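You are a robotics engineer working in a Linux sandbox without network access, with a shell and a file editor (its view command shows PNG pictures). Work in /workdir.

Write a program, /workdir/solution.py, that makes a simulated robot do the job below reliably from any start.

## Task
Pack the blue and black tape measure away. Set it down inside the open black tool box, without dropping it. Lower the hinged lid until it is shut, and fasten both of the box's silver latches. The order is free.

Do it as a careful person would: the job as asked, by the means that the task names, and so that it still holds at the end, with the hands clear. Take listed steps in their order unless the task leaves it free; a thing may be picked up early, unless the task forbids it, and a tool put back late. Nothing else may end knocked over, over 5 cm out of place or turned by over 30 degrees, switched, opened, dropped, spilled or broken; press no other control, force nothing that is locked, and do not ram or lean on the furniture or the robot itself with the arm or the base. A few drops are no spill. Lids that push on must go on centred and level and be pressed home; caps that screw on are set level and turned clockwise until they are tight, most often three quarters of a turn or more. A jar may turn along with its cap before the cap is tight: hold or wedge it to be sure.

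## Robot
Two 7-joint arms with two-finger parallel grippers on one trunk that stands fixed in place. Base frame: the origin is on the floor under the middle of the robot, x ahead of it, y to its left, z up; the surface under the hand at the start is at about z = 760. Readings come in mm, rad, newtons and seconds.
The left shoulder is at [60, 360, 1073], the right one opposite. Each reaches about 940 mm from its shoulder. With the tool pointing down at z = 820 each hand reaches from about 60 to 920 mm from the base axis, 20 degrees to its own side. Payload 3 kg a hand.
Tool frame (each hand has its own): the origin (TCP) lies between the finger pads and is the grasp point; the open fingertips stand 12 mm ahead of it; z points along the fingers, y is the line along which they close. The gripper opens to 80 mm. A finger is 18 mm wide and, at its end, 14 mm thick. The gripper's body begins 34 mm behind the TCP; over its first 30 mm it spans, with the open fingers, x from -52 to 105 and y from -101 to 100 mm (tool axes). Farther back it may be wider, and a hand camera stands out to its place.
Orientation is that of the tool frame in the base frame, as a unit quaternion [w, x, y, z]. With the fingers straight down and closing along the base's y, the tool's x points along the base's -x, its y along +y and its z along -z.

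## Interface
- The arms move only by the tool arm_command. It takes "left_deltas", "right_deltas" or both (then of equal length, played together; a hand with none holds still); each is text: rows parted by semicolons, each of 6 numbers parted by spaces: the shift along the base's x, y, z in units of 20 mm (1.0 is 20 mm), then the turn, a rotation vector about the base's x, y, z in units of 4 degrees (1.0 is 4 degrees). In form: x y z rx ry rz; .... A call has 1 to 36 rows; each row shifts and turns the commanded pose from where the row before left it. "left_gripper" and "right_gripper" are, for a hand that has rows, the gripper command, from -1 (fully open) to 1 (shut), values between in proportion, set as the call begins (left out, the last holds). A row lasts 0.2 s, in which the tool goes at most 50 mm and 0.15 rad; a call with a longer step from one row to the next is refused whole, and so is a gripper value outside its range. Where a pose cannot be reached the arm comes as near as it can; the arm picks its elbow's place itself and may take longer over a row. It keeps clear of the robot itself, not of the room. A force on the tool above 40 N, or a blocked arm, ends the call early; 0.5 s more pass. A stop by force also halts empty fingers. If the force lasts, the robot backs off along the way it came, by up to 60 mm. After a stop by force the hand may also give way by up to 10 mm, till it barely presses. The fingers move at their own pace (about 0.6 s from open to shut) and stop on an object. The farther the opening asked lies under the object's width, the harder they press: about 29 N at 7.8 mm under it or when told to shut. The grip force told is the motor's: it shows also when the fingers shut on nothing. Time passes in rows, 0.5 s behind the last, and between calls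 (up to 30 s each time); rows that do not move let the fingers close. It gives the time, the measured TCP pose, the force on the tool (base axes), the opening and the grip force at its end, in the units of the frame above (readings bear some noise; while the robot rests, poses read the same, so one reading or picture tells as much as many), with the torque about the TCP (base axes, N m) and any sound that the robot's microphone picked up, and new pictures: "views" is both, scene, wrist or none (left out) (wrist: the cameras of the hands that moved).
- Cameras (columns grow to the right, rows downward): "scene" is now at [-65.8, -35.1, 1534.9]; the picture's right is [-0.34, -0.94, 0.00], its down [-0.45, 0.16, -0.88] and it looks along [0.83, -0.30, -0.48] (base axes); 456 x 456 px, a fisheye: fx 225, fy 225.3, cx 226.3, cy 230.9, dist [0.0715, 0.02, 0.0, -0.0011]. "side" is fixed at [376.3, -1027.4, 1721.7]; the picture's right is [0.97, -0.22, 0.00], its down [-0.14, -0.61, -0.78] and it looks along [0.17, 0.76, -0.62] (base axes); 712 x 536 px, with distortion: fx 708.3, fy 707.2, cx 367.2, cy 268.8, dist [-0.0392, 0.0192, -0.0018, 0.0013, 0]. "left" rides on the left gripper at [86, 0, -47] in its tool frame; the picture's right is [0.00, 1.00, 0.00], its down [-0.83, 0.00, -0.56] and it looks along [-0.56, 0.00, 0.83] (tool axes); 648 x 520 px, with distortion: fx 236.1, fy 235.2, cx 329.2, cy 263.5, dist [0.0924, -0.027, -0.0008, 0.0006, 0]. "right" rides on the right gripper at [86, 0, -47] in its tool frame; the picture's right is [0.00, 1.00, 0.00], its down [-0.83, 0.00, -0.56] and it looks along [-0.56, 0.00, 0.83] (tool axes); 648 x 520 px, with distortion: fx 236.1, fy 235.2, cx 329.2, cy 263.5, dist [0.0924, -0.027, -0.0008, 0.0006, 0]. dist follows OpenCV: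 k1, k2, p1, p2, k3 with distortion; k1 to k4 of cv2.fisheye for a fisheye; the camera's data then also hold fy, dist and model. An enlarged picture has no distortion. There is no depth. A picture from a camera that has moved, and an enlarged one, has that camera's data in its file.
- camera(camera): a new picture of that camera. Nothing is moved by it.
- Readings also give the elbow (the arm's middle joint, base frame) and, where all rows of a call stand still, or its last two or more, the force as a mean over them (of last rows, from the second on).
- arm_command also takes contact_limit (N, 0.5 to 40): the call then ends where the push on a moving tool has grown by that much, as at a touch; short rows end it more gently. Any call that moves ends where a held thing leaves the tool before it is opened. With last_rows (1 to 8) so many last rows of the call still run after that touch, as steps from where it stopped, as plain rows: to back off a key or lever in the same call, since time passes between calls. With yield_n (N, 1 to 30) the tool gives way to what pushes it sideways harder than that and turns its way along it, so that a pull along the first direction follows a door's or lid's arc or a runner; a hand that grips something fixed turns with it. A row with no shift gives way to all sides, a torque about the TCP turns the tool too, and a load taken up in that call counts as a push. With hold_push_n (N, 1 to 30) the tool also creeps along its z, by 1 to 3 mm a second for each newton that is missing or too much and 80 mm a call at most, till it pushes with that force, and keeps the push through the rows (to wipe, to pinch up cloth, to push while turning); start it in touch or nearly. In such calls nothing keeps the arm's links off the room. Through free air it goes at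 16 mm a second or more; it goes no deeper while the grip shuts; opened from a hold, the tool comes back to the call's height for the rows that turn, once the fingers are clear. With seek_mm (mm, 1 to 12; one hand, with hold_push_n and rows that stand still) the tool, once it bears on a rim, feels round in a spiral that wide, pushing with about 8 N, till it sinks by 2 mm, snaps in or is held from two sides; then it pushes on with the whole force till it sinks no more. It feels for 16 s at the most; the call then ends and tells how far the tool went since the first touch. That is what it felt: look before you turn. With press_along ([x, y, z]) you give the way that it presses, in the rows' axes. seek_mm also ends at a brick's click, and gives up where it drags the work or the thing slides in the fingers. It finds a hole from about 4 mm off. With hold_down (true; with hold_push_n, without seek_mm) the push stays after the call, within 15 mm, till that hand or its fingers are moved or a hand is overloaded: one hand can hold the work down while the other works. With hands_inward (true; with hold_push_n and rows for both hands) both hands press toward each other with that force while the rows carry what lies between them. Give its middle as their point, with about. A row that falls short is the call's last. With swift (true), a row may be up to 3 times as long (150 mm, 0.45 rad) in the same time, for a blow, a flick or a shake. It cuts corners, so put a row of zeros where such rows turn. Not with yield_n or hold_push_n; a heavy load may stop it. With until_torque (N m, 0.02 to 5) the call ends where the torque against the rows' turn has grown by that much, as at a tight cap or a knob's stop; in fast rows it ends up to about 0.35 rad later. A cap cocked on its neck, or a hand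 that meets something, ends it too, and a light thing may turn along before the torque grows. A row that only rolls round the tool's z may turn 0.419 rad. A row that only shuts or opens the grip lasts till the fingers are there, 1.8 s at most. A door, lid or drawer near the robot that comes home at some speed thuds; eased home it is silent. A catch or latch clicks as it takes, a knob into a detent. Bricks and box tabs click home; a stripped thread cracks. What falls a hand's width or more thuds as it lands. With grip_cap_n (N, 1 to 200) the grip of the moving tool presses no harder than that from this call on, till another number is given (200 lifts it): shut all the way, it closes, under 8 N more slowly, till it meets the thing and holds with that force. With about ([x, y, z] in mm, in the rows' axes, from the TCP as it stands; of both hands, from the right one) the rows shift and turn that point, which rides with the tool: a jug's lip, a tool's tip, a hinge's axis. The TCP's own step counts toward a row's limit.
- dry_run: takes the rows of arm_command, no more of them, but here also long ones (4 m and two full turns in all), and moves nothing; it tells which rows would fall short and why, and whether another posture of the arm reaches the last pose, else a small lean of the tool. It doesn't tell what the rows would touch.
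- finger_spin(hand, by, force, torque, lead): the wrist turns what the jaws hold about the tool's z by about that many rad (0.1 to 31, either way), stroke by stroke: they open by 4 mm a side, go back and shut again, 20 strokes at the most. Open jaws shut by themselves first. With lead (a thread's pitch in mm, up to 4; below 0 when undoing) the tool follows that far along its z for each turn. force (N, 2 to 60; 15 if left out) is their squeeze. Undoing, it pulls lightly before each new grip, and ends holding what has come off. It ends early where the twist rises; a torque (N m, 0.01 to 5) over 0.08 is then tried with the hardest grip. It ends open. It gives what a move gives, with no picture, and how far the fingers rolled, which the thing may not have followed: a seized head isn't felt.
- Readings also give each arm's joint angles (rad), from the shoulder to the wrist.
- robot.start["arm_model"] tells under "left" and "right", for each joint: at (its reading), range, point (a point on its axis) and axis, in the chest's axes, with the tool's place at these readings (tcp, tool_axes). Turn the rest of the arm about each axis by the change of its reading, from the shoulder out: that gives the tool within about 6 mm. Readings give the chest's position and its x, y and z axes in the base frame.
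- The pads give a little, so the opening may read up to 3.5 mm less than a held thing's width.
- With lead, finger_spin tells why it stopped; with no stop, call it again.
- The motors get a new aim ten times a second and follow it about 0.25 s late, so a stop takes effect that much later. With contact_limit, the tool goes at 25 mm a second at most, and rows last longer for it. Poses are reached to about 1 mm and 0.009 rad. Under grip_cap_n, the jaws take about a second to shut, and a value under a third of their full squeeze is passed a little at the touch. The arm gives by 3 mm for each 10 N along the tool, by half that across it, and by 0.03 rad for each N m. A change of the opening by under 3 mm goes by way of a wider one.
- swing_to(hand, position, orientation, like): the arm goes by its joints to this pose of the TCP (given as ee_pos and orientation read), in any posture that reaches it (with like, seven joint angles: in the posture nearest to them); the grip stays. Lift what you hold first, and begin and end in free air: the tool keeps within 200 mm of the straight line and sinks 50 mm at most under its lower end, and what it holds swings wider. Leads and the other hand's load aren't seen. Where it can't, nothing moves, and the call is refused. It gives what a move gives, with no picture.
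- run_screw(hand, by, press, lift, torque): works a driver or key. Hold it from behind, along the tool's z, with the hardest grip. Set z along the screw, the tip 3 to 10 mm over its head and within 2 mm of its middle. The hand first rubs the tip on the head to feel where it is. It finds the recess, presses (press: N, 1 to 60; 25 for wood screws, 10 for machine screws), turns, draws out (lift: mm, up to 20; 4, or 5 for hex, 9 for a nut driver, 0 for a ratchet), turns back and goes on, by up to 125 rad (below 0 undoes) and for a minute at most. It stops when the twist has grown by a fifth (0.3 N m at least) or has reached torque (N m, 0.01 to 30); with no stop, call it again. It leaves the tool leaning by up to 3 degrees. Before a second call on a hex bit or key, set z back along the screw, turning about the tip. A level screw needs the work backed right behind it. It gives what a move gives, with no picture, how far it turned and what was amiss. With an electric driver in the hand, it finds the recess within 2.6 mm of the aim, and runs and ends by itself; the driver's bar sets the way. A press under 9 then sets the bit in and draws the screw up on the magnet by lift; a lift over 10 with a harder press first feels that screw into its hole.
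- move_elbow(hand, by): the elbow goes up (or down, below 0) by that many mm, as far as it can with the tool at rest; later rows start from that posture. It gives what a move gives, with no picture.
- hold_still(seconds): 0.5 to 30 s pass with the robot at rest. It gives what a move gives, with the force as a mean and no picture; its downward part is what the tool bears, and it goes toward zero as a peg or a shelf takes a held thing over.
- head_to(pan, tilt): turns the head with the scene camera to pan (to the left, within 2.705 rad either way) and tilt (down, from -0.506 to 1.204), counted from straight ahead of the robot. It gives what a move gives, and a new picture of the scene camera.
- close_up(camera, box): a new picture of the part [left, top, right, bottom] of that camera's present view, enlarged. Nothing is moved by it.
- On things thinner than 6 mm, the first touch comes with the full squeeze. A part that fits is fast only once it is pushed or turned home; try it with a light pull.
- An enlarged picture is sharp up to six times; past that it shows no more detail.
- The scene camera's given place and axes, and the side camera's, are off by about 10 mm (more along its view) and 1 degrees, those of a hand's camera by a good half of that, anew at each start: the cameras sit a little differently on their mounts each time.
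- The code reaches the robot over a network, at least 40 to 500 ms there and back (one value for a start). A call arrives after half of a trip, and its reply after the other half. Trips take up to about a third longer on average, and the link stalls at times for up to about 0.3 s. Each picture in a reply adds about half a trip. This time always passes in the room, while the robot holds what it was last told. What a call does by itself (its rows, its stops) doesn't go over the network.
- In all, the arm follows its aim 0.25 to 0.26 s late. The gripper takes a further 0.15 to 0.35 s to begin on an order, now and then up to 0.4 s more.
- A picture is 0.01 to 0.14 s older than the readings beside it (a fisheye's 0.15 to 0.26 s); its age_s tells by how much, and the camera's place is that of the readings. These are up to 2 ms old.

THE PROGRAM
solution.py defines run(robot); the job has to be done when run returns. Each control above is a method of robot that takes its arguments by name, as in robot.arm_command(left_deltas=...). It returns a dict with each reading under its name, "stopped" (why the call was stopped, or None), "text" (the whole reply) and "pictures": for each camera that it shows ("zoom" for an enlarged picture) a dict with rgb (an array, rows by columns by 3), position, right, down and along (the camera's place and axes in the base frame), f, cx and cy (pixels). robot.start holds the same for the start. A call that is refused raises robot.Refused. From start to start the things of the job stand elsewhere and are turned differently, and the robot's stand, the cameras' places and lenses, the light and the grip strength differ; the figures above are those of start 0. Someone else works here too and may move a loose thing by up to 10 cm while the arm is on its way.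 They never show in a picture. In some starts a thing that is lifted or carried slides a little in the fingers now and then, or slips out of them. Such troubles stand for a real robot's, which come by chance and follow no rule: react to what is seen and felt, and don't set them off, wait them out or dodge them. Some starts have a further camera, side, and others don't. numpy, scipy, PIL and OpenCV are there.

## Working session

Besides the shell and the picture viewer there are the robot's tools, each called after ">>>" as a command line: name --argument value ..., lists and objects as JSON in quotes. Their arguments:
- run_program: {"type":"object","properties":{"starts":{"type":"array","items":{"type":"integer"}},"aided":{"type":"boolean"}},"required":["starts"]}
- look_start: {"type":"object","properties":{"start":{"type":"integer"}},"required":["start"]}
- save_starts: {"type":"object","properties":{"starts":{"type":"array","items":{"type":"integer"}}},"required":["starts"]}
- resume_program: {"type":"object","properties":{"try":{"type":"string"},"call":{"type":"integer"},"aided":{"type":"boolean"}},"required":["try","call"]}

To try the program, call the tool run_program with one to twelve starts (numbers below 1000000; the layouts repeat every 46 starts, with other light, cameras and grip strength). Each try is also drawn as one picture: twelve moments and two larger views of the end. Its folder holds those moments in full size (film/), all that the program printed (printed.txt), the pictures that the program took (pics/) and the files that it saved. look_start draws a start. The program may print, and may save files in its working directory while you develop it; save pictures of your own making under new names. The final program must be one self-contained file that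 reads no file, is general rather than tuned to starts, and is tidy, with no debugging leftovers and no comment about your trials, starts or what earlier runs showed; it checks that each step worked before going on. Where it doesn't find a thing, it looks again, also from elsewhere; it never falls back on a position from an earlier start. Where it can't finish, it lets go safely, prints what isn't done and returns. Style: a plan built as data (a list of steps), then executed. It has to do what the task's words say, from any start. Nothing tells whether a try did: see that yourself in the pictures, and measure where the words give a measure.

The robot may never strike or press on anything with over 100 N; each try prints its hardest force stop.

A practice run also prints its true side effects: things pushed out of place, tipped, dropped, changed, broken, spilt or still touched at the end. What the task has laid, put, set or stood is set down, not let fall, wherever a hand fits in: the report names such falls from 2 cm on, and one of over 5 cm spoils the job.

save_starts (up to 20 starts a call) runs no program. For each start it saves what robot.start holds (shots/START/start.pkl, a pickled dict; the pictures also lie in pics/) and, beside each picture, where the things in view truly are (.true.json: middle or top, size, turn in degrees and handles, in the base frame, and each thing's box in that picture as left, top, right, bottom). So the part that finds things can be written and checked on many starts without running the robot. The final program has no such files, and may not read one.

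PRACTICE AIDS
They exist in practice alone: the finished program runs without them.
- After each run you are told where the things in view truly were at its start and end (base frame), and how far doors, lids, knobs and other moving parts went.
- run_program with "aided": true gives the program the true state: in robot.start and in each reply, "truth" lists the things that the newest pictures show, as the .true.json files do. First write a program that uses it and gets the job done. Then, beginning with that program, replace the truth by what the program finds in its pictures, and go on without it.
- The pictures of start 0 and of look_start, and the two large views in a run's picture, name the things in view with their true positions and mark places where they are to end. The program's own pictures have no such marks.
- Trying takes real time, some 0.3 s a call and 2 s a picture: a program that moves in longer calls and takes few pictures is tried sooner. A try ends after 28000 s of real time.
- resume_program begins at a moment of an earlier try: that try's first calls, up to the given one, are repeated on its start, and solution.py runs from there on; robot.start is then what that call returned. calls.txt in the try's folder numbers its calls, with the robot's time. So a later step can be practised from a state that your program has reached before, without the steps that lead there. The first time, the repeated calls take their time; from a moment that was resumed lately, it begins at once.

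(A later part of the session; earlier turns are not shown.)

```bash
cd /workdir && cat src/x_job.py
```

```text
# ---------------------------------------------------------------- the job

NEAREST_EDGE = 490.0
REST = np.array([330.0, -540.0, 1330.0])
# Where the right hand's camera surveys the bench from, what it looks at, and its roll.
SURVEY = [((680, -80, 1300), (760, -150, 760), -70), ((560, -580, 1290), (740, -150, 760), 85),
          ((730, -330, 1290), (730, -200, 760), 130)]
# After a look has failed, the next one is taken from this far aside.
DETOURS = np.array([(-50, 60, 20), (40, -70, 0), (-80, -40, 40), (0, 0, 0)], float)
# The hand that holds the tape measure, its grasp, and the tape measure as it stood.
Held = namedtuple("Held", "hand grasp tape")


def other(hand):
    return HANDS[hand == "left"]


class Job:
    """What is known of the bench, and the robot's actions there."""

    def __init__(self, robot):
        self.arms = Arms(robot)
        self.room = Room(NEAREST_EDGE, None, None)
        self.mounts = {}
        self.resting = set()
        self.aside, self.detours = np.zeros(3), cycle(DETOURS)
        self.home = None  # where the box belongs
        self.box_seen = False  # whether the box has been looked at since it was last touched
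        self.box_pushed = False  # whether the robot itself may have shifted it since
        self.held, self.packed = None, False
        self.clicked, self.fastened = set(), set()

    def shut(self):
        return self.box_seen and self.packed and self.room.box.lid == 0

    def box_is_home(self):
        box, home = self.room.box, self.home
        return not box or (length(box.centre - home.centre) < 25 and abs(wrap(box.facing - home.facing)) < 12)

    # ------------------------------------------------------------ getting about

    def go(self, choice, opening=None):
        """Takes a hand to the beginning of its stroke."""
        self.resting.discard(choice.hand)
        self.arms.travel(choice.hand, choice.posture, self.room)
        if opening is not None and abs(self.arms.opening(choice.hand) - opening) > 3:
            self.arms.grip(choice.hand, opening)

    def aim_camera(self, hand, eyes, target, rolls):
        options = [(hand, [Point(*viewing_pose(eye, target, roll), 80, self.room)], 5 * rank, None)
                   for rank, eye in enumerate(eyes) for roll in rolls]
        choice = choose(options, self.arms.postures())
        if not choice:
            raise Failed(f"the {hand} hand has no place to look from")
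        self.go(choice, 80)

    def rest(self, hand):
        """Takes a hand out of the way, to where it overlooks the bench."""
        if hand not in self.resting:
            eye, target = REST * MIRROR[hand], np.array([720.0, -100.0, TABLE]) * MIRROR[hand]
            self.aim_camera(hand, [eye], target, [bearing(target - eye) - 15 * MIRROR[hand][1]])
            self.resting.add(hand)

    def begin(self, choice, opening=None):
        """Clears the way for a stroke and goes to its beginning."""
        self.rest(other(choice.hand))
        self.go(choice, opening)

    def reach(self, hand, points):
        """Feels its way through the points; it comes back if it meets something."""
        start = self.arms.aim[hand]
        if not self.arms.move(hand, points, contact_limit=6):
            self.arms.move(hand, [start])
            raise Failed(f"the {hand} hand met something on its way in")

    # ------------------------------------------------------------ looking

    def view(self, hand):
        self.arms.call("hold_still", seconds=0.5)
        return View(self.arms.ask("camera", camera=hand)["pictures"][hand], self.mounts.get(hand, np.zeros(6)))

    def note_box(self, box):
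        """Takes in a new pose of the box. If someone else has moved it, it belongs where they put it."""
        believed = self.room.box
        if not believed:
            self.home = box
        elif not self.box_pushed and length(box.centre - believed.centre) > 20:
            self.home = Box(*np.add(self.home, np.subtract(box, believed)))
        self.room = self.room._replace(box=box)
        self.box_seen, self.box_pushed = True, False

    def note_tape(self, tape):
        self.packed = bool(tape) and self.room.box.holds(tape)
        self.room = self.room._replace(tape=None if self.packed else tape)

    def survey(self):
        """Looks over the bench with both hands, and finds its edge, the box and the tape measure."""
        views, aside = [], self.aside
        self.aside = next(self.detours)
        for hand in HANDS[::-1]:
            self.rest(other(hand))
            mirror, own = MIRROR[hand], []
            for eye, target, roll in SURVEY:
                self.aim_camera(hand, [(eye + aside) * mirror, eye * mirror], target * mirror, [roll * mirror[1]])
                own.append(self.view(hand))
            self.rest(hand)
            own.append(self.view(hand))
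            if hand not in self.mounts:
                own.append(View(self.arms.robot.start["pictures"][hand]))
                self.mounts[hand] = find_mount(own)
            views += own
        box = find_box(views, self.room.box)
        if not box:
            raise Failed("the tool box was not seen")
        self.note_box(box)
        self.room = self.room._replace(edge=find_edge(views, box))
        self.note_tape(find_tape(views, self.room))
        if not self.room.tape and not self.packed:
            raise Failed("the tape measure was not seen")

    def inspect(self):
        """Looks at the box from above with each hand in turn: where it stands, its lid and its latches."""
        views, box = [], self.room.box
        for hand in sorted(HANDS, key=lambda hand: hand in self.resting):
            self.rest(other(hand))
            target, height = box.point((20, 0, 850)), 1290 if box.lid > 45 else 1220
            away = heading(-90 * MIRROR[hand][1])
            eyes = [box.point((u, 0, height)) + away * side + self.aside for side in (230, 130, 330) for u in (130, 60, 0)]
            self.aim_camera(hand, eyes, target, range(0, 360, 30))
            views.append(self.view(hand))
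        box = find_box(views, box)
        if not box:
            self.aside = next(self.detours)
            raise Failed("the tool box was not seen")
        self.note_box(box)
        self.clicked = {end for end in self.clicked if box.lid == 0 and not latch_stands_off(views, box, end)}
        self.fastened = set(self.clicked)

    def box_was_moved(self, hand):
        """A last look before the hand touches the box."""
        believed = self.room.box
        box = find_box([self.view(hand), self.view(other(hand))], believed)
        if box and box.apart(believed) < 10:
            return False
        if box:
            self.note_box(box._replace(lid=believed.lid))
        self.box_seen = bool(self.held)
        return True

    # ------------------------------------------------------------ the box as a whole

    def slide_box(self, slide):
        """Pinches the handle or a wall, takes the box along the stroke and lets go."""
        if not slide:
            raise Failed("no way was found to slide the box")
        hand, stroke, width = slide.hand, slide.stroke, 22 if slide.note[0] == HANDLE else 4
        self.begin(slide, stroke[0].opening)
        if self.box_was_moved(hand):
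            return
        self.box_seen, self.box_pushed = False, True
        self.reach(hand, stroke[1:2])
        held = abs(self.arms.grip(hand, 0) - width) < 8 and self.arms.move(hand, stroke[2:-1], step=8, angle=2.5)
        self.arms.grip(hand, stroke[0].opening)
        self.arms.shift(hand, -65 * self.arms.aim[hand][1][:, 2])
        here = self.arms.aim[hand]
        nearest = min(stroke[1:-1], key=lambda point: length(point.p - here[0]) + 100 * np.abs(point.R - here[1]).max())
        self.room = self.room._replace(box=(stroke[-1] if held else nearest).room.box)
        if not held:
            raise Failed("the hand lost its hold on the box")

    def put_box_back(self):
        self.slide_box(plan_return(self.room, self.home, self.arms.postures()))

    # ------------------------------------------------------------ the tape measure

    def still_holds(self):
        hand, grasp, tape = self.held
        return self.arms.opening(hand) > held_width(tape, grasp) - 12

    def pick_up_tape(self):
        near, believed = self.arms.postures(), self.room.tape
        plan = plan_packing(self.room, near)
        if not plan:
            return self.slide_box(plan_towing(self.room, plan_packing, near))
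        pick = plan[0]
        hand = pick.hand
        self.begin(pick, 80)
        self.note_tape(find_tape([self.view(hand)], self.room, believed))
        tape = self.room.tape
        if (not tape or tape.flat != believed.flat or length(tape.centre - believed.centre) > 6
                or abs(wrap(tape.yaw - believed.yaw, 180)) > 8):
            return
        stroke = [point._replace(p=point.p + tape.centre - believed.centre) for point in pick.stroke]
        self.room = self.room._replace(tape=None)
        self.reach(hand, stroke[1:3])
        if abs(self.arms.grip(hand, 0) - held_width(tape, pick.note)) > 7:
            self.arms.grip(hand, 80)
            self.arms.move(hand, stroke[1::-1])
            raise Failed("the fingers did not close on the tape measure")
        self.held = Held(hand, pick.note, tape)
        if not self.arms.move(hand, stroke[3:], step=15) or not self.still_holds():
            raise Failed("the tape measure did not come up with the hand")

    def pack_tape(self):
        hand, grasp, tape = self.held
        put = choose(set_down_options(self.room._replace(tape=tape), hand, grasp), self.arms.postures())
        if not put:
            return self.set_tape_back()
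        self.begin(put)
        if not self.box_was_moved(hand):
            self.set_tape_down(put)

    def set_tape_back(self):
        hand, grasp, tape = self.held
        put = choose(set_back_options(self.room._replace(tape=tape), hand, grasp), self.arms.postures())
        if not put:
            raise Failed("no place was found for the tape measure")
        self.begin(put)
        self.set_tape_down(put)

    def set_tape_down(self, put):
        """Lowers the tape measure till it bears, lets go, and looks how it stands."""
        hand, (above, near, down) = put.hand, put.stroke
        self.reach(hand, [near])
        for _ in range(3):
            self.arms.move(hand, [(down.p - 10 * Z, down.R)], step=2, contact_limit=3)
            height = self.arms.pose(hand)[0][2] - down.p[2]
            if height < 4:
                break
        if height > 18 or not self.still_holds():
            self.arms.move(hand, [near, above], step=15)
            raise Failed("the tape measure did not come down on the floor")
        self.arms.grip(hand, down.opening)
        self.held = None
        self.arms.move(hand, [above], step=15)
        self.note_tape(find_tape([self.view(hand)], self.room, put.note))

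    # ------------------------------------------------------------ the lid

    def lower_lid(self):
        near = self.arms.postures()
        plan = plan_lowering(self.room, near)
        if not plan:
            return self.slide_box(plan_towing(self.room, plan_lowering, near))
        fork = plan[0]
        hand, stroke = fork.hand, fork.stroke
        self.begin(fork, 80)
        if self.box_was_moved(hand):
            return
        self.box_seen, self.box_pushed = False, True
        self.reach(hand, stroke[1:2])
        if not self.arms.move(hand, stroke[2:-1], step=12, angle=3):
            here = self.arms.aim[hand][0]
            passed = int(np.argmin([length(point.p - here) for point in stroke[1:-1]]))
            self.arms.move(hand, stroke[passed::-1], step=12, angle=3)
            raise Failed("the lid did not come down with the hand")
        self.ease_lid_home(hand, self.room.box.v * fork.note)
        self.room = self.room.with_box(lid=0)

    def ease_lid_home(self, hand, outward):
        """The lid rests on the fingertip, which feels its way down past the edge of the rim."""
        clicks = self.arms.clicks
        self.arms.shift(hand, 3 * outward, step=2)
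        lowest = self.arms.aim[hand][0][2] - (LAST_GAP - 5)
        for _ in range(4):
            drop = self.arms.aim[hand][0][2] - lowest
            if self.arms.shift(hand, -drop * Z, step=0.8, contact_limit=2.5) or self.arms.clicks > clicks:
                break
            self.arms.shift(hand, 3 * outward + 2 * Z, step=1)
        self.arms.shift(hand, 10 * outward + 2 * Z, step=2)
        self.arms.shift(hand, 40 * outward)

    # ------------------------------------------------------------ the latches

    def fasten_latches(self):
        near, ends = self.arms.postures(), sorted({1, -1} - self.fastened)
        plan = plan_latching(self.room, ends, near)
        if not plan:
            return self.slide_box(plan_swivelling(self.room, lambda room: plan_latching(room, ends), near))
        for latch in plan:
            hand, stroke, clicks = latch.hand, latch.stroke, self.arms.clicks
            self.begin(latch, 80)
            if self.box_was_moved(hand):
                return
            self.box_seen, self.box_pushed = False, True
            self.arms.grip(hand, 0)
            self.reach(hand, stroke[1:2])
            if self.arms.move(hand, stroke[2:5], contact_limit=10):
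                self.arms.move(hand, stroke[5:6], step=2, contact_limit=6)
            else:
                self.arms.shift(hand, 45 * self.room.box.u)
            self.arms.move(hand, stroke[6:])
            if self.arms.clicks > clicks:
                self.clicked.add(latch.note)
                self.box_pushed = False

    # ------------------------------------------------------------ mishaps and the end

    def take_stock(self):
        """After a step has failed: what is no longer known for sure."""
        if self.held and not self.still_holds():
            self.held = None
        self.box_seen = bool(self.held)
        self.room = self.room._replace(tape=None)

    def clear_hands(self):
        if self.held:
            self.set_tape_back()
        for hand in HANDS:
            self.rest(hand)


# Each time, the first step is taken that is ready, not done and has tries left; a mishap thus leads back.
Step = namedtuple("Step", "name act ready done tries")
PLAN = [
    Step("find the tool box and the tape measure", Job.survey,
         lambda job: True, lambda job: job.room.tape or job.held or job.packed, 5),
    Step("see how the box stands", Job.inspect,
         lambda job: job.room.box, lambda job: job.box_seen, 5),
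    Step("pick the tape measure up", Job.pick_up_tape,
         lambda job: job.box_seen and job.room.tape, lambda job: job.held or job.packed, 10),
    Step("set the tape measure down in the box", Job.pack_tape,
         lambda job: job.held, lambda job: job.packed, 8),
    Step("lower the lid", Job.lower_lid,
         lambda job: job.box_seen and job.packed, lambda job: job.packed and job.room.box.lid == 0, 8),
    Step("fasten both latches", Job.fasten_latches,
         Job.shut, lambda job: len(job.fastened) == 2, 10),
    Step("put the box back in its place", Job.put_box_back,
         Job.shut, Job.box_is_home, 5),
    Step("take the hands clear", Job.clear_hands,
         lambda job: True, lambda job: len(job.resting) == 2 and not job.held, 3),
]


def run(robot):
    job = Job(robot)
    misses = Counter()
    while steps := [step for step in PLAN if misses[step] < step.tries and step.ready(job) and not step.done(job)]:
        step = steps[0]
        try:
            step.act(job)
        except Failed as failure:
            print(f"Could not {step.name}: {failure}.")
            job.take_stock()
        misses[step] += not step.done(job)
    for step in PLAN:
        if not step.done(job):
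            print(f"Not done: {step.name}.")
```

```bash
cd /workdir && cat src/g_box_vision.py
```

```text
# ---------------------------------------------------------------- finding the box

def outline(low, high, corner, spacing):
    """Points and directions (2, n, 3) along a flat rectangle and its mirror image, corners left out."""
    low, high = np.array(low, float), np.array(high, float)
    sides = []
    for k, base in product(np.flatnonzero(high - low), (low, high)):
        places = np.linspace(low[k] + corner, high[k] - corner, int((high[k] - low[k] - 2 * corner) / spacing) + 2)
        along = np.eye(3)[k]
        sides += [(base + (place - base[k]) * along, along) for place in places]
    sides += [(p * (1, -1, 1), along) for p, along in sides if low[1] > 0]
    return np.array(sides).swapaxes(0, 1)


RIM, FLOOR, TOP = (102, 198, 882), (92, 188, 768), (96, 191, 936)
BODY_LINES = np.concatenate([outline((-u, -v, z), (u, v, z), 14, 8) for u, v, z in (RIM, FLOOR, (94, 191, 762))] + [
    outline((112, 94, 853), (168, 130, 853), 4, 4), outline((106, 90, 855), (106, 134, 884), 4, 5)], 1)
LID_LINES = np.concatenate([
    outline((4, -197, 0), (208, 197, 0), 14, 8), outline((10, -191, 52), (202, 191, 52), 14, 8),
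    outline((42, 100, 55), (170, 179, 55), 8, 8), outline((96, -60, 80), (116, 60, 80), 9, 6),
    outline((211, 93, 0), (211, 132, 23), 3, 4)], 1)
# Convex cores of the body and the lid as half spaces (normal, limit); they hide what lies behind them.
BODY_CORE = np.array([(1, 0, -.07, 37), (-1, 0, -.07, 37), (0, 1, -.06, 141), (0, -1, -.06, 141), (0, 0, 1, 878), (0, 0, -1, -700)])
LID_CORE = np.array([(1, 0, .1, 204), (-1, 0, .1, -8), (0, 1, .1, 193), (0, -1, .1, 193), (0, 0, 1, 49), (0, 0, -1, -3)])


def crosses(points, eye, core):
    """Whether the lines of sight from points to an eye pass through a convex body."""
    here, there = points @ core[:, :3].T - core[:, 3], core[:, :3] @ eye - core[:, 3]
    share = here / (here - there + 1e-9)
    return np.where(here > there, share, 0).max(-1).clip(0) < np.where(here < there, share, 1).min(-1).clip(None, 1)


def hidden(box, points, eye):
    """Whether the box hides points from an eye."""
    p, e, hinge = box.local(points), box.local(eye), box.point(box.HINGE)
    inside = (np.abs(p[..., :2]) < np.add(FLOOR[:2], 1)).all(-1) & (p[..., 2] > FLOOR[2] - 2) & (p[..., 2] < RIM[2] - 8)
    at_rim = p + (e - p) * ((RIM[2] - p[..., 2]) / (e[2] - p[..., 2] + 1e-9))[..., None]
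    by_body = np.where(inside, (np.abs(at_rim[..., :2]) > np.subtract(RIM[:2], 7)).any(-1), crosses(p, e, BODY_CORE))
    return by_body | crosses((points - hinge) @ box.lid_frame.T, box.lid_frame @ (eye - hinge), LID_CORE)


def box_lines(box):
    return (np.concatenate([box.point(BODY_LINES[0]), box.lid_point(LID_LINES[0])]),
            np.concatenate([BODY_LINES[1] @ box.frame, LID_LINES[1] @ box.lid_frame]))


def edge_field(grey):
    """Thin edges as unit vectors at twice the angle of their normal; faint ones count less."""
    image = cv2.GaussianBlur(np.log(np.float32(grey) + 20), (0, 0), 0.8)
    dx, dy = (cv2.Sobel(image, -1, *order) * 1000 for order in ((1, 0), (0, 1)))
    power = dx * dx + dy * dy
    noise = np.sqrt(np.percentile(power[power > 0], 30))
    thin = cv2.Canny(np.int16(dx), np.int16(dy), noise, noise, L2gradient=True) > 0
    return np.dstack([dx * dx - dy * dy, 2 * dx * dy]) * np.float32(thin / (power + (3.5 * noise) ** 2))[..., None]


def blurred(field, width):
    return cv2.GaussianBlur(field, (0, 0), width) * np.float32(2.5 * width)


def sighting(view, box, points, directions):
    """Which of the points on lines a view shows, and the field that true edges would have there."""
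    pixels, inside = view.project(points)
    shown = np.flatnonzero(inside & ~hidden(box, points, view.eye))
    du, dv = unit(view.project(points[shown] + directions[shown])[0] - pixels[shown] + 1e-9).T
    return shown, np.stack([dv * dv - du * du, -2 * du * dv], 1)


class BoxFit:
    """Tells how well the edges in some views agree with a pose of the box."""

    WIDTHS = (4.0, 2.0, 1.0)

    def __init__(self, views):
        self.views = views
        self.fields = [{width: blurred(field, width) for width in self.WIDTHS}
                       for field in (edge_field(view.grey) for view in views)]

    def sightings(self, box):
        return [sighting(view, box, *box_lines(box)) for view in self.views]

    def agreement(self, box, width, sightings=None):
        points = box_lines(box)[0]
        return np.concatenate([[0.0]] + [dot(view.seen_at(points[shown], fields[width])[0], wanted)
                                         for view, fields, (shown, wanted)
                                         in zip(self.views, self.fields, sightings or self.sightings(box)) if len(shown)])

    def score(self, box, width):
        return (self.agreement(box, width) - 0.1).sum()

    def refine(self, box):
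        for width in self.WIDTHS:
            sightings = self.sightings(box)
            simplex = np.array(box) + np.vstack([np.zeros(4), np.diag([2, 2, 0.6, 0.8])]) * width
            box = Box(*minimize(lambda pose: -self.agreement(Box(*pose), width, sightings).sum(), box, method="Nelder-Mead",
                                options={"initial_simplex": simplex, "xatol": 0.15 * width, "fatol": 1e9}).x)
        return box


def box_places(views, rectangles, low, high):
    """Poses (x, y, facing) in an area at which level rectangles match the views' edges best."""
    responses = 0
    facings = np.arange(0, 180, 3)
    for u, v, z in rectangles:
        grid = level_grid(np.subtract(low, 230), np.add(high, 230), z, 2.0)
        field = 0
        for view in views:
            plan, inside = view.seen_at(grid)
            field = field + edge_field(plan) * cv2.erode(np.float32(inside), np.ones((7, 7)))[..., None]
        field = blurred(field, 2.5)[::2, ::2]
        points, directions = outline((-u, -v, 0), (u, v, 0), 12, 2)
        maps = []
        for facing in facings:
            kernel = np.zeros((115, 115), np.float32)
            rows, columns, _ = np.int32(np.round(points @ turn(Z, facing).T / 4) + 57).T
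            np.add.at(kernel, (rows, columns), directions[:, 1] - directions[:, 0])
            maps.append(cv2.filter2D(field @ np.float32([-cos(2 * facing), sin(2 * facing)]), -1, kernel)[57:-57, 57:-57])
        responses = responses + np.array(maps)
    peaks = np.argwhere(responses == maximum_filter(responses, (5, 11, 11), mode=("wrap", "nearest", "nearest")))
    peaks = peaks[np.argsort(-responses[tuple(peaks.T)])[:5]]
    return [(*grid[2 * (row + 57), 2 * (column + 57), :2], facings[k]) for k, row, column in peaks]


def find_box(views, guess=None):
    """The box's pose, looked for near a guess or on the whole bench; None if it is not to be seen."""
    fit = BoxFit(views)
    low, high = (np.subtract(guess[:2], 160), np.add(guess[:2], 160)) if guess else ((480, -500), (1000, 600))
    places = box_places(views, (RIM, TOP if guess and guess.lid < 45 else FLOOR), low, high)
    poses = [(x, y, facing + flip) for x, y, facing in places for flip in (0, 180)]
    if guess:
        poses = [pose for pose in poses if cos(pose[2] - guess.facing) > 0.5] + [guess[:3]]
    boxes = [max((Box(*pose, lid) for lid in range(0, 110, 7)), key=lambda box: fit.score(box, 4.0)) for pose in poses]
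    boxes = sorted(boxes, key=lambda box: -fit.score(box, 4.0))[:2] + [guess] * bool(guess)
    box = max(map(fit.refine, boxes), key=lambda box: fit.score(box, 1.0))
    if fit.agreement(box, 1.0).mean() < 0.27:
        return None
    return box._replace(lid=0) if box.lid < 4 else box


def latch_stands_off(views, box, end):
    """Whether the views show the outline of this latch's plate standing out from the box."""
    fields = [blurred(edge_field(view.grey), 1.5) for view in views]
    marks, directions = outline((14, -18, 0), (58, 18, 0), 3, 3)
    marks, directions = marks[marks[:, 0] > 15], directions[marks[:, 0] > 15]
    for rise in range(0, 61, 10):
        R = box.frame.T @ turn(Y, -rise)
        points, values = box.point((110, end * box.LATCH_V, 853)) + marks @ R.T, []
        for view, field in zip(views, fields):
            shown, wanted = sighting(view, box, points, directions @ R.T)
            values += list(dot(view.seen_at(points, field)[0][shown], wanted))
        if sum(values) > 0.38 * (len(values) + 10):
            return True
    return False


def find_edge(views, box):
    """The x of the bench's front edge: the longest line at its height in front of the box's middle."""
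    grid = level_grid((box.x - 330, -700), (box.x - 20, 700), TABLE, 2.0)
    votes = 0
    for view in views:
        plan, inside = view.seen_at(grid, np.float32(view.rgb) + 8)
        inside = cv2.erode(np.float32(inside & ~hidden(box, grid, view.eye)), np.ones((7, 7)))
        for image in (plan.mean(-1), 100 * plan[..., 2] / plan[..., 0]):
            votes = votes - blurred(edge_field(image)[..., 0] * inside, 1.5).sum(1)
    return grid[votes.argmax(), 0, 0]
```

```bash
cd /workdir && cat src/a_geometry.py src/b_arm.py src/c_plan.py
```

```text
"""Put the tape measure into the tool box, lower the lid and fasten both latches."""
from collections import Counter, namedtuple
from contextlib import suppress
from itertools import combinations, cycle, product

import cv2
import numpy as np
from scipy.ndimage import maximum_filter
from scipy.optimize import least_squares, minimize
from scipy.spatial.transform import Rotation

X, Y, Z = np.eye(3)
HANDS = ("left", "right")
TABLE = 760.0


class Failed(Exception):
    """A step could not be done."""


class Refusal(Failed):
    """The robot refused a call and did not move."""


# ---------------------------------------------------------------- geometry

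def cos(degrees):
    return np.cos(np.radians(degrees))


def sin(degrees):
    return np.sin(np.radians(degrees))


def wrap(degrees, period=360):
    return (degrees + period / 2) % period - period / 2


def dot(a, b):
    return (a * b).sum(-1)


def length(a):
    return np.sqrt(dot(a, a))


def unit(a):
    return a / length(a)[..., None]


def heading(degrees):
    return np.array([cos(degrees), sin(degrees), 0.0])


def bearing(a):
    return np.degrees(np.arctan2(a[1], a[0]))


def turn(axis, degrees):
    return Rotation.from_rotvec(unit(axis) * np.radians(degrees)).as_matrix()


def axes(along, across):
    """Tool axes with the fingers pointing `along` and closing `across`."""
    z = unit(along)
    y = unit(across - z * dot(z, across))
    return np.array([np.cross(y, z), y, z]).T


def rolled(R, side):
    """The same grasp with the camera on one side (1) or the other (-1)."""
    return R * [side, side, 1]


def block_distance(points, low, high, rounding=0.0):
    """Signed distance of points to an axis-parallel block."""
    low, high = np.asarray(low, float), np.asarray(high, float)
    d = np.abs(points - (low + high) / 2) - (high - low) / 2 + rounding
    return length(np.maximum(d, 0)) + np.minimum(d.max(-1), 0) - rounding


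class Box(namedtuple("Box", "x y facing lid")):
    """The tool box. Its own axes: u toward the latches, v along the hinge, z up."""

    HALF_WIDTH, HALF_LENGTH, RIM, FLOOR = 102.0, 198.0, 883.0, 767.0
    HINGE = np.array([-106.0, 0.0, 884.0])
    LID_LENGTH, LID_DEPTH, HANDLE = 210.0, 55.0, 84.0
    LATCH_V = 112.0
    SPREAD = 110.0  # mean distance of the friction under the box from its weight

    @property
    def centre(self):
        return np.array([self.x, self.y, 0.0])

    @property
    def u(self):
        return heading(self.facing)

    @property
    def v(self):
        return heading(self.facing + 90)

    @property
    def frame(self):
        return np.array([self.u, self.v, Z])

    @property
    def lid_frame(self):
        """Rows: from the hinge to the lid's front, along the hinge, out of the lid's top."""
        c, s = cos(self.lid), sin(self.lid)
        return np.array([c * self.u + s * Z, self.v, c * Z - s * self.u])

    @property
    def weight(self):
        """The point under its centre of mass, which the open lid draws toward the hinge."""
        return self.point((-70 if self.lid > 45 else 0, 0, TABLE))

    def apart(self, other):
        """How far its corners lie at most from those of another pose."""
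        corners = [(u, v, 0) for u in (-100, 100) for v in (-200, 200)]
        return length(self.point(corners) - other.point(corners)).max()

    def point(self, uvz):
        return self.centre + np.asarray(uvz, float) @ self.frame

    def lid_point(self, place):
        return self.point(self.HINGE) + np.asarray(place, float) @ self.lid_frame

    def local(self, points):
        return (points - self.centre) @ self.frame.T

    def holds(self, tape):
        u, v, _ = self.local(tape.centre)
        return abs(u) < self.HALF_WIDTH and abs(v) < self.HALF_LENGTH

    def distance(self, points):
        p = self.local(points)
        q = (points - self.point(self.HINGE)) @ self.lid_frame.T
        p[..., 1], q[..., 1] = np.abs(p[..., 1]), np.abs(q[..., 1])
        taper = np.clip(p[..., 2] - self.FLOOR, 0, 120) / 17
        hollow = block_distance(p, (-92, -188, self.FLOOR), (92, 188, 2000)) - taper
        body = np.maximum(block_distance(p, (-106, -200, 700), (104, 200, self.RIM)), -hollow)
        latch = block_distance(p, (102, 90, 846), (169, 134, 868))
        lid = block_distance(q, (0, -200, 0), (211, 200, self.LID_DEPTH), 3)
        keeper = block_distance(q, (208, 90, 0), (222, 134, 28))
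        handle = block_distance(q, (96, -85, 55), (116, 85, self.HANDLE))
        return np.minimum.reduce([body, latch, lid, keeper, handle])


class Tape(namedtuple("Tape", "x y yaw flat floor")):
    """The tape measure. It stands upright, or lies on one face (`flat` is 1 or -1), at the height `floor`."""

    @property
    def size(self):
        return np.array([72.0, 67.0, 32.0] if self.flat else [72.0, 32.0, 67.0])

    @property
    def centre(self):
        return np.array([self.x, self.y, self.floor + self.size[2] / 2])

    def distance(self, points):
        return block_distance((points - self.centre) @ turn(Z, self.yaw), -self.size / 2, self.size / 2, 12)


class Room(namedtuple("Room", "edge box tape")):
    """What the arms keep clear of; `edge` is the x of the bench's front edge.

    As long as the box is not found, all the space that it could take up is kept clear of.
    """

    # The bench, and the equipment at its back and its ends: depth from the edge, span of y, height.
    FIXTURES = [(0, -2000, 2000, 0), (300, -2000, 2000, 28), (375, -2000, 2000, 260), (270, -2000, -480, 110),
                (0, 620, 2000, 60), (285, 600, 2000, 260), (0, 820, 2000, 300)]

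    def with_box(self, **changes):
        return self._replace(box=self.box._replace(**changes))

    def distance(self, points):
        parts = [block_distance(points, (self.edge + depth, right, 0), (2000, left, TABLE + height))
                 for depth, right, left, height in self.FIXTURES]
        parts.append(block_distance(points, (-400, -200, 0), (230, 200, 1700)))
        if self.box:
            parts.append(self.box.distance(points))
        else:
            parts.append(block_distance(points, (330, -2000, 0), (2000, 2000, TABLE + 340)))
        if self.tape:
            parts.append(self.tape.distance(points))
        return np.minimum.reduce(parts)


# ---------------------------------------------------------------- arm model

SHOULDER = np.array([60.0, -360.0, 1073.0])
UPPER_ARM, FOREARM, ELBOW_OFFSET, WRIST_OFFSET, HAND_LENGTH = 316.0, 384.0, 82.5, 88.0, 207.0
JOINT_LOW = np.array([-2.862, -1.728, -2.862, 0.75, -2.862, 0.05, -3.648])
JOINT_HIGH = np.array([2.862, 1.728, 2.862, 3.037, 2.862, 3.124, 2.077])
MIRROR = {"left": np.array([1.0, -1.0, 1.0]), "right": np.ones(3)}
FOREARM_BALLS = np.array([(0, 0, 52), (0, 40, 52), (0, 80, 52), (60, 92, 36), (110, 85, 36),
                          (160, 62, 42), (220, 5, 56), (280, 0, 58), (330, 0, 58)], float)


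def mirrored(hand, p, R):
    """The left arm is the mirror image of the right one, for which the model is written."""
    m = MIRROR[hand]
    return p * m, R * m * m[:, None]


def right_arm(q):
    """For postures q (n, 7): joint axes, a point on each of them, and the tool's pose."""
    x, y, z = (np.tile(a, (len(q), 1)) for a in (X, Y, Z))
    at = np.tile(SHOULDER, (len(q), 1))
    joint_axes, points = [], []
    for k in range(7):
        c, s = np.cos(q[:, k:k + 1]), np.sin(q[:, k:k + 1])
        if k == 3:
            at = at + ELBOW_OFFSET * x + UPPER_ARM * z
        elif k == 4:
            at = at - ELBOW_OFFSET * x + FOREARM * z
        elif k == 6:
            at = at - WRIST_OFFSET * x
        if k % 2:
            x, z = x * c - z * s, x * s + z * c
        else:
            x, y = x * c + y * s, y * c - x * s
        joint_axes.append(y if k % 2 else z)
        points.append(at)
    return np.stack(joint_axes, 1), np.stack(points, 1), at + HAND_LENGTH * z, np.stack([x, y, z], 2)


def tool_pose(hand, q):
    return mirrored(hand, *right_arm(q)[2:])


def postures(hand, p, R, count):
    """Up to `count` postures, spread over the elbow's circle, that bring the tool to a pose."""
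    def angle(a, b, about):
        return np.arctan2(dot(np.cross(a, b), about), dot(a, b))

    p, R = mirrored(hand, p, R)
    q7 = np.tile(np.linspace(JOINT_LOW[6], JOINT_HIGH[6], 200), 2)
    branch = np.repeat([1, -1], 200)[:, None]
    c, s = np.cos(q7)[:, None], np.sin(q7)[:, None]
    a6 = R[:, 1] * c + R[:, 0] * s
    wrist = p - HAND_LENGTH * R[:, 2] - WRIST_OFFSET * (R[:, 1] * s - R[:, 0] * c) - SHOULDER
    span, line = length(wrist), unit(wrist)
    l1, l2 = np.hypot(UPPER_ARM, ELBOW_OFFSET), np.hypot(FOREARM, ELBOW_OFFSET)
    b1, b2 = np.arctan2(ELBOW_OFFSET, UPPER_ARM), np.arctan2(ELBOW_OFFSET, FOREARM)
    with np.errstate(invalid="ignore"):
        q4 = np.arccos((span ** 2 - l1 ** 2 - l2 ** 2) / (2 * l1 * l2)) + b1 + b2
        lean = np.arccos((span ** 2 + l2 ** 2 - l1 ** 2) / (2 * span * l2)) + b2
        e = unit(line - a6 * dot(line, a6)[:, None])
        share = (np.cos(lean) / dot(line, e))[:, None]
        a5 = e * share + branch * np.cross(a6, e) * np.sqrt(1 - share ** 2)
    a4 = unit(np.cross(line, a5))
    a3 = a5 * np.cos(q4)[:, None] - np.cross(a4, a5) * np.sin(q4)[:, None]
    q5, q6 = angle(a4, a6, a5), angle(a5, R[:, 2], a6)
    shoulders = []
    for flip in (1, -1):
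        q1 = np.arctan2(flip * a3[:, 1], flip * a3[:, 0])
        q3 = angle(np.stack([-np.sin(q1), np.cos(q1), 0 * q1], 1), a4, a3)
        shoulders.append(np.stack([q1, flip * np.arccos(np.clip(a3[:, 2], -1, 1)), q3, q4, q5, q6, q7], 1))
    twist = [np.abs(q[:, [0, 2]]).sum(1, keepdims=True) for q in shoulders]
    q = np.where(twist[0] < twist[1], *shoulders)
    q = q[joint_room(q) > 0.05]
    return q[np.unique(np.linspace(0, len(q) - 1, count).astype(int))] if len(q) else q


def joint_room(q):
    return np.minimum(q - JOINT_LOW, JOINT_HIGH - q).min(-1)


def follow(hand, q, p, R):
    """The postures that the arm's controller takes from q to nearby poses, and the miss in mm."""
    p, R = mirrored(hand, p, R)
    for _ in range(3):
        joint_axes, points, tcp, tool = right_arm(q)
        twist = np.cross(tool, R, axis=1).sum(2) / 2
        error = np.concatenate([(p - tcp) / 300, twist], 1)
        J = np.concatenate([np.cross(joint_axes, tcp[:, None] - points) / 300, joint_axes], 2)
        normal = J.transpose(0, 2, 1) @ J + 1e-4 * np.eye(6)
        q = q + (J @ np.linalg.solve(normal, error[..., None]))[..., 0]
    return q, 300 * length(error)


def arm_balls(hand, q):
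    """Balls that cover the arm from its upper part to the flange."""
    a, points, _, R = right_arm(q)
    elbow, wrist, flange = points[:, 3], points[:, 4], points[:, 6]
    centres = [wrist - back * a[:, 4] + out * a[:, 5] for back, out, _ in FOREARM_BALLS]
    centres += [elbow + k * a[:, 3] for k in (-45, 0, 45)]
    centres += [SHOULDER + 230 * a[:, 2], (wrist + flange) / 2, flange - 20 * R[:, :, 2]]
    return np.stack(centres, 1) * MIRROR[hand], np.r_[FOREARM_BALLS[:, 2], 60, 60, 60, 65, 50, 48]


def hand_balls(hand, p, R, opening=None):
    """Balls that cover the hand and its camera, and the fingers if their opening is given."""
    k = 1 if hand == "left" else -1
    balls = [(92, 0, -56, 17), (70, 0, -69, 7), (50, 0, -81, 7), (0, 0, -135, 45), (0, 0, -170, 45),
             (0, k * 50, -132, 26), (0, k * 72, -128, 18), (0, -k * 85, -115, 14)]
    balls += [(-41, y, z, 12) for y in (-6, 6) for z in (-53, -69)]
    for y in np.linspace(-84, 84, 8):
        balls += [(0, y, -52, 18), (0, y * 0.95, -75, 26), (0, y * 0.9, -98, 30)]
    if opening is not None:
        for side, (out, z, r) in product((-1, 1), [(7, 4, 8), (10, -8, 9), (16, -22, 11)]):
            balls.append((0, side * (opening / 2 + out), z, r))
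    balls = np.array(balls, float)
    return p[..., None, :] + balls[:, :3] @ np.swapaxes(R, -1, -2), balls[:, 3]


def clearance(room, balls):
    centres, radii = balls
    return (room.distance(centres) - radii).min(-1)


def body_clearance(room, hand, q, opening):
    """For postures q: the gap between the room and the arm with its hand and what that holds."""
    p, R = tool_pose(hand, q)
    gap = np.minimum(clearance(room, arm_balls(hand, q)), clearance(room, hand_balls(hand, p, R, opening)))
    return np.minimum(gap, room.distance(p + 10 * R[:, :, 2]) - 50) if 10 < opening < 69 else gap


# ---------------------------------------------------------------- stroke planning

# A stroke is a list of points. `opening` is None where the fingers are meant to touch something;
# `room` is the room as it will be at that moment.
Point = namedtuple("Point", "p R opening room")
Choice = namedtuple("Choice", "score hand stroke posture note dbg")
HAND_GAP, ARM_GAP = 6.0, 14.0


def between(p0, R0, p1, R1, step, angle):
    """Evenly spaced poses after the first one up to the second."""
    spin = Rotation.from_matrix(R1 @ R0.T).as_rotvec()
    n = int(max(1, np.ceil(length(p1 - p0) / step), np.ceil(np.degrees(length(spin)) / angle)))
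    shares = np.arange(1, n + 1)[:, None] / n
    return p0 + (p1 - p0) * shares, Rotation.from_rotvec(spin * shares).as_matrix() @ R0


def rate(hand, stroke, near=None):
    """Plays a stroke on the arm model. Gives the score and first posture of the best way, if any."""
    for point in (stroke[-1], stroke[0]):
        q = postures(hand, point.p, point.R, 20)
        if not len(q) or clearance(point.room, arm_balls(hand, q)).max() < ARM_GAP:
            return None
    gap, legs = np.inf, []
    for before, point in zip(stroke[:1] + stroke, stroke):
        legs.append(between(before.p, before.R, point.p, point.R, 35, 12))
        gap = min(gap, clearance(point.room, hand_balls(hand, *legs[-1], point.opening)).min())
        if gap < HAND_GAP:
            return None
    begin, arm_gap, ease = q, np.full(len(q), 60.0), np.full(len(q), 0.4)
    for point, leg in zip(stroke, legs):
        for p, R in zip(*leg):
            q, miss = follow(hand, q, p[None], R[None])
            arm_gap = np.minimum(arm_gap, clearance(point.room, arm_balls(hand, q)))
            ease = np.minimum(ease, joint_room(q))
            good = (miss < 1) & (arm_gap > ARM_GAP) & (ease > 0.08)
            if not good.any():
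                return None
            q, begin, arm_gap, ease = q[good], begin[good], arm_gap[good], ease[good]
    elbow_height = right_arm(begin)[1][:, 3, 2] - SHOULDER[2]
    score = (2 * min(gap, 20) + 8 * np.sqrt(arm_gap) + 80 * np.sqrt(ease) + np.minimum(elbow_height, 150) / 15
             - 2 * np.abs(begin[:, [0, 2, 4]]).sum(1))
    if near:
        score -= 2 * length(begin - near[hand])
    best = score.argmax()
    return score[best], begin[best], (round(gap), round(arm_gap[best]), float(round(ease[best], 2)))


def choose(options, near=None):
    """The best of the options (hand, stroke, cost, note), or None if the arms can do none."""
    best = None
    for hand, stroke, cost, note in options:
        rating = rate(hand, stroke, near)
        if rating and (best is None or rating[0] - cost > best.score):
            best = Choice(rating[0] - cost, hand, stroke, rating[1], note, rating[2])
    return best


def route(hand, start, goal, room, opening, seed):
    """Postures to pass through, in straight joint moves, from one posture to another; or None."""
    def gaps(corners):
        shares = np.linspace(0, 1, 14)[:, None]
        q = corners[:, :-1, None] * (1 - shares) + corners[:, 1:, None] * shares
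        return body_clearance(room, hand, q.reshape(-1, 7), opening).reshape(len(corners), -1)

    rng = np.random.default_rng(seed)
    corners = np.linspace(start, goal, 4)
    direct = gaps(corners[None])[0]
    ends = min(direct[0], direct[-1])
    if seed == 0 and direct.min() >= min(45, ends - 1):
        return [goal]
    corners[1:3] += 0.3 * min(seed, 2) * rng.normal(size=(2, 7))
    for spread in (0.5, 0.4, 0.3, 0.2, 0.12):
        tries = np.tile(corners, (70, 1, 1))
        tries[1:, 1:3] += spread * rng.normal(size=(69, 2, 7))
        tries[:, 1:3] = np.clip(tries[:, 1:3], JOINT_LOW + 0.1, JOINT_HIGH - 0.1)
        gap = gaps(tries)
        best = ((np.maximum(55 - gap, 0) ** 2).mean(1) / 20 + length(np.diff(tries, axis=1)).sum(1)).argmin()
        corners = tries[best]
    return list(corners[1:]) if gap[best].min() >= min(20, ends - 4) else None
```

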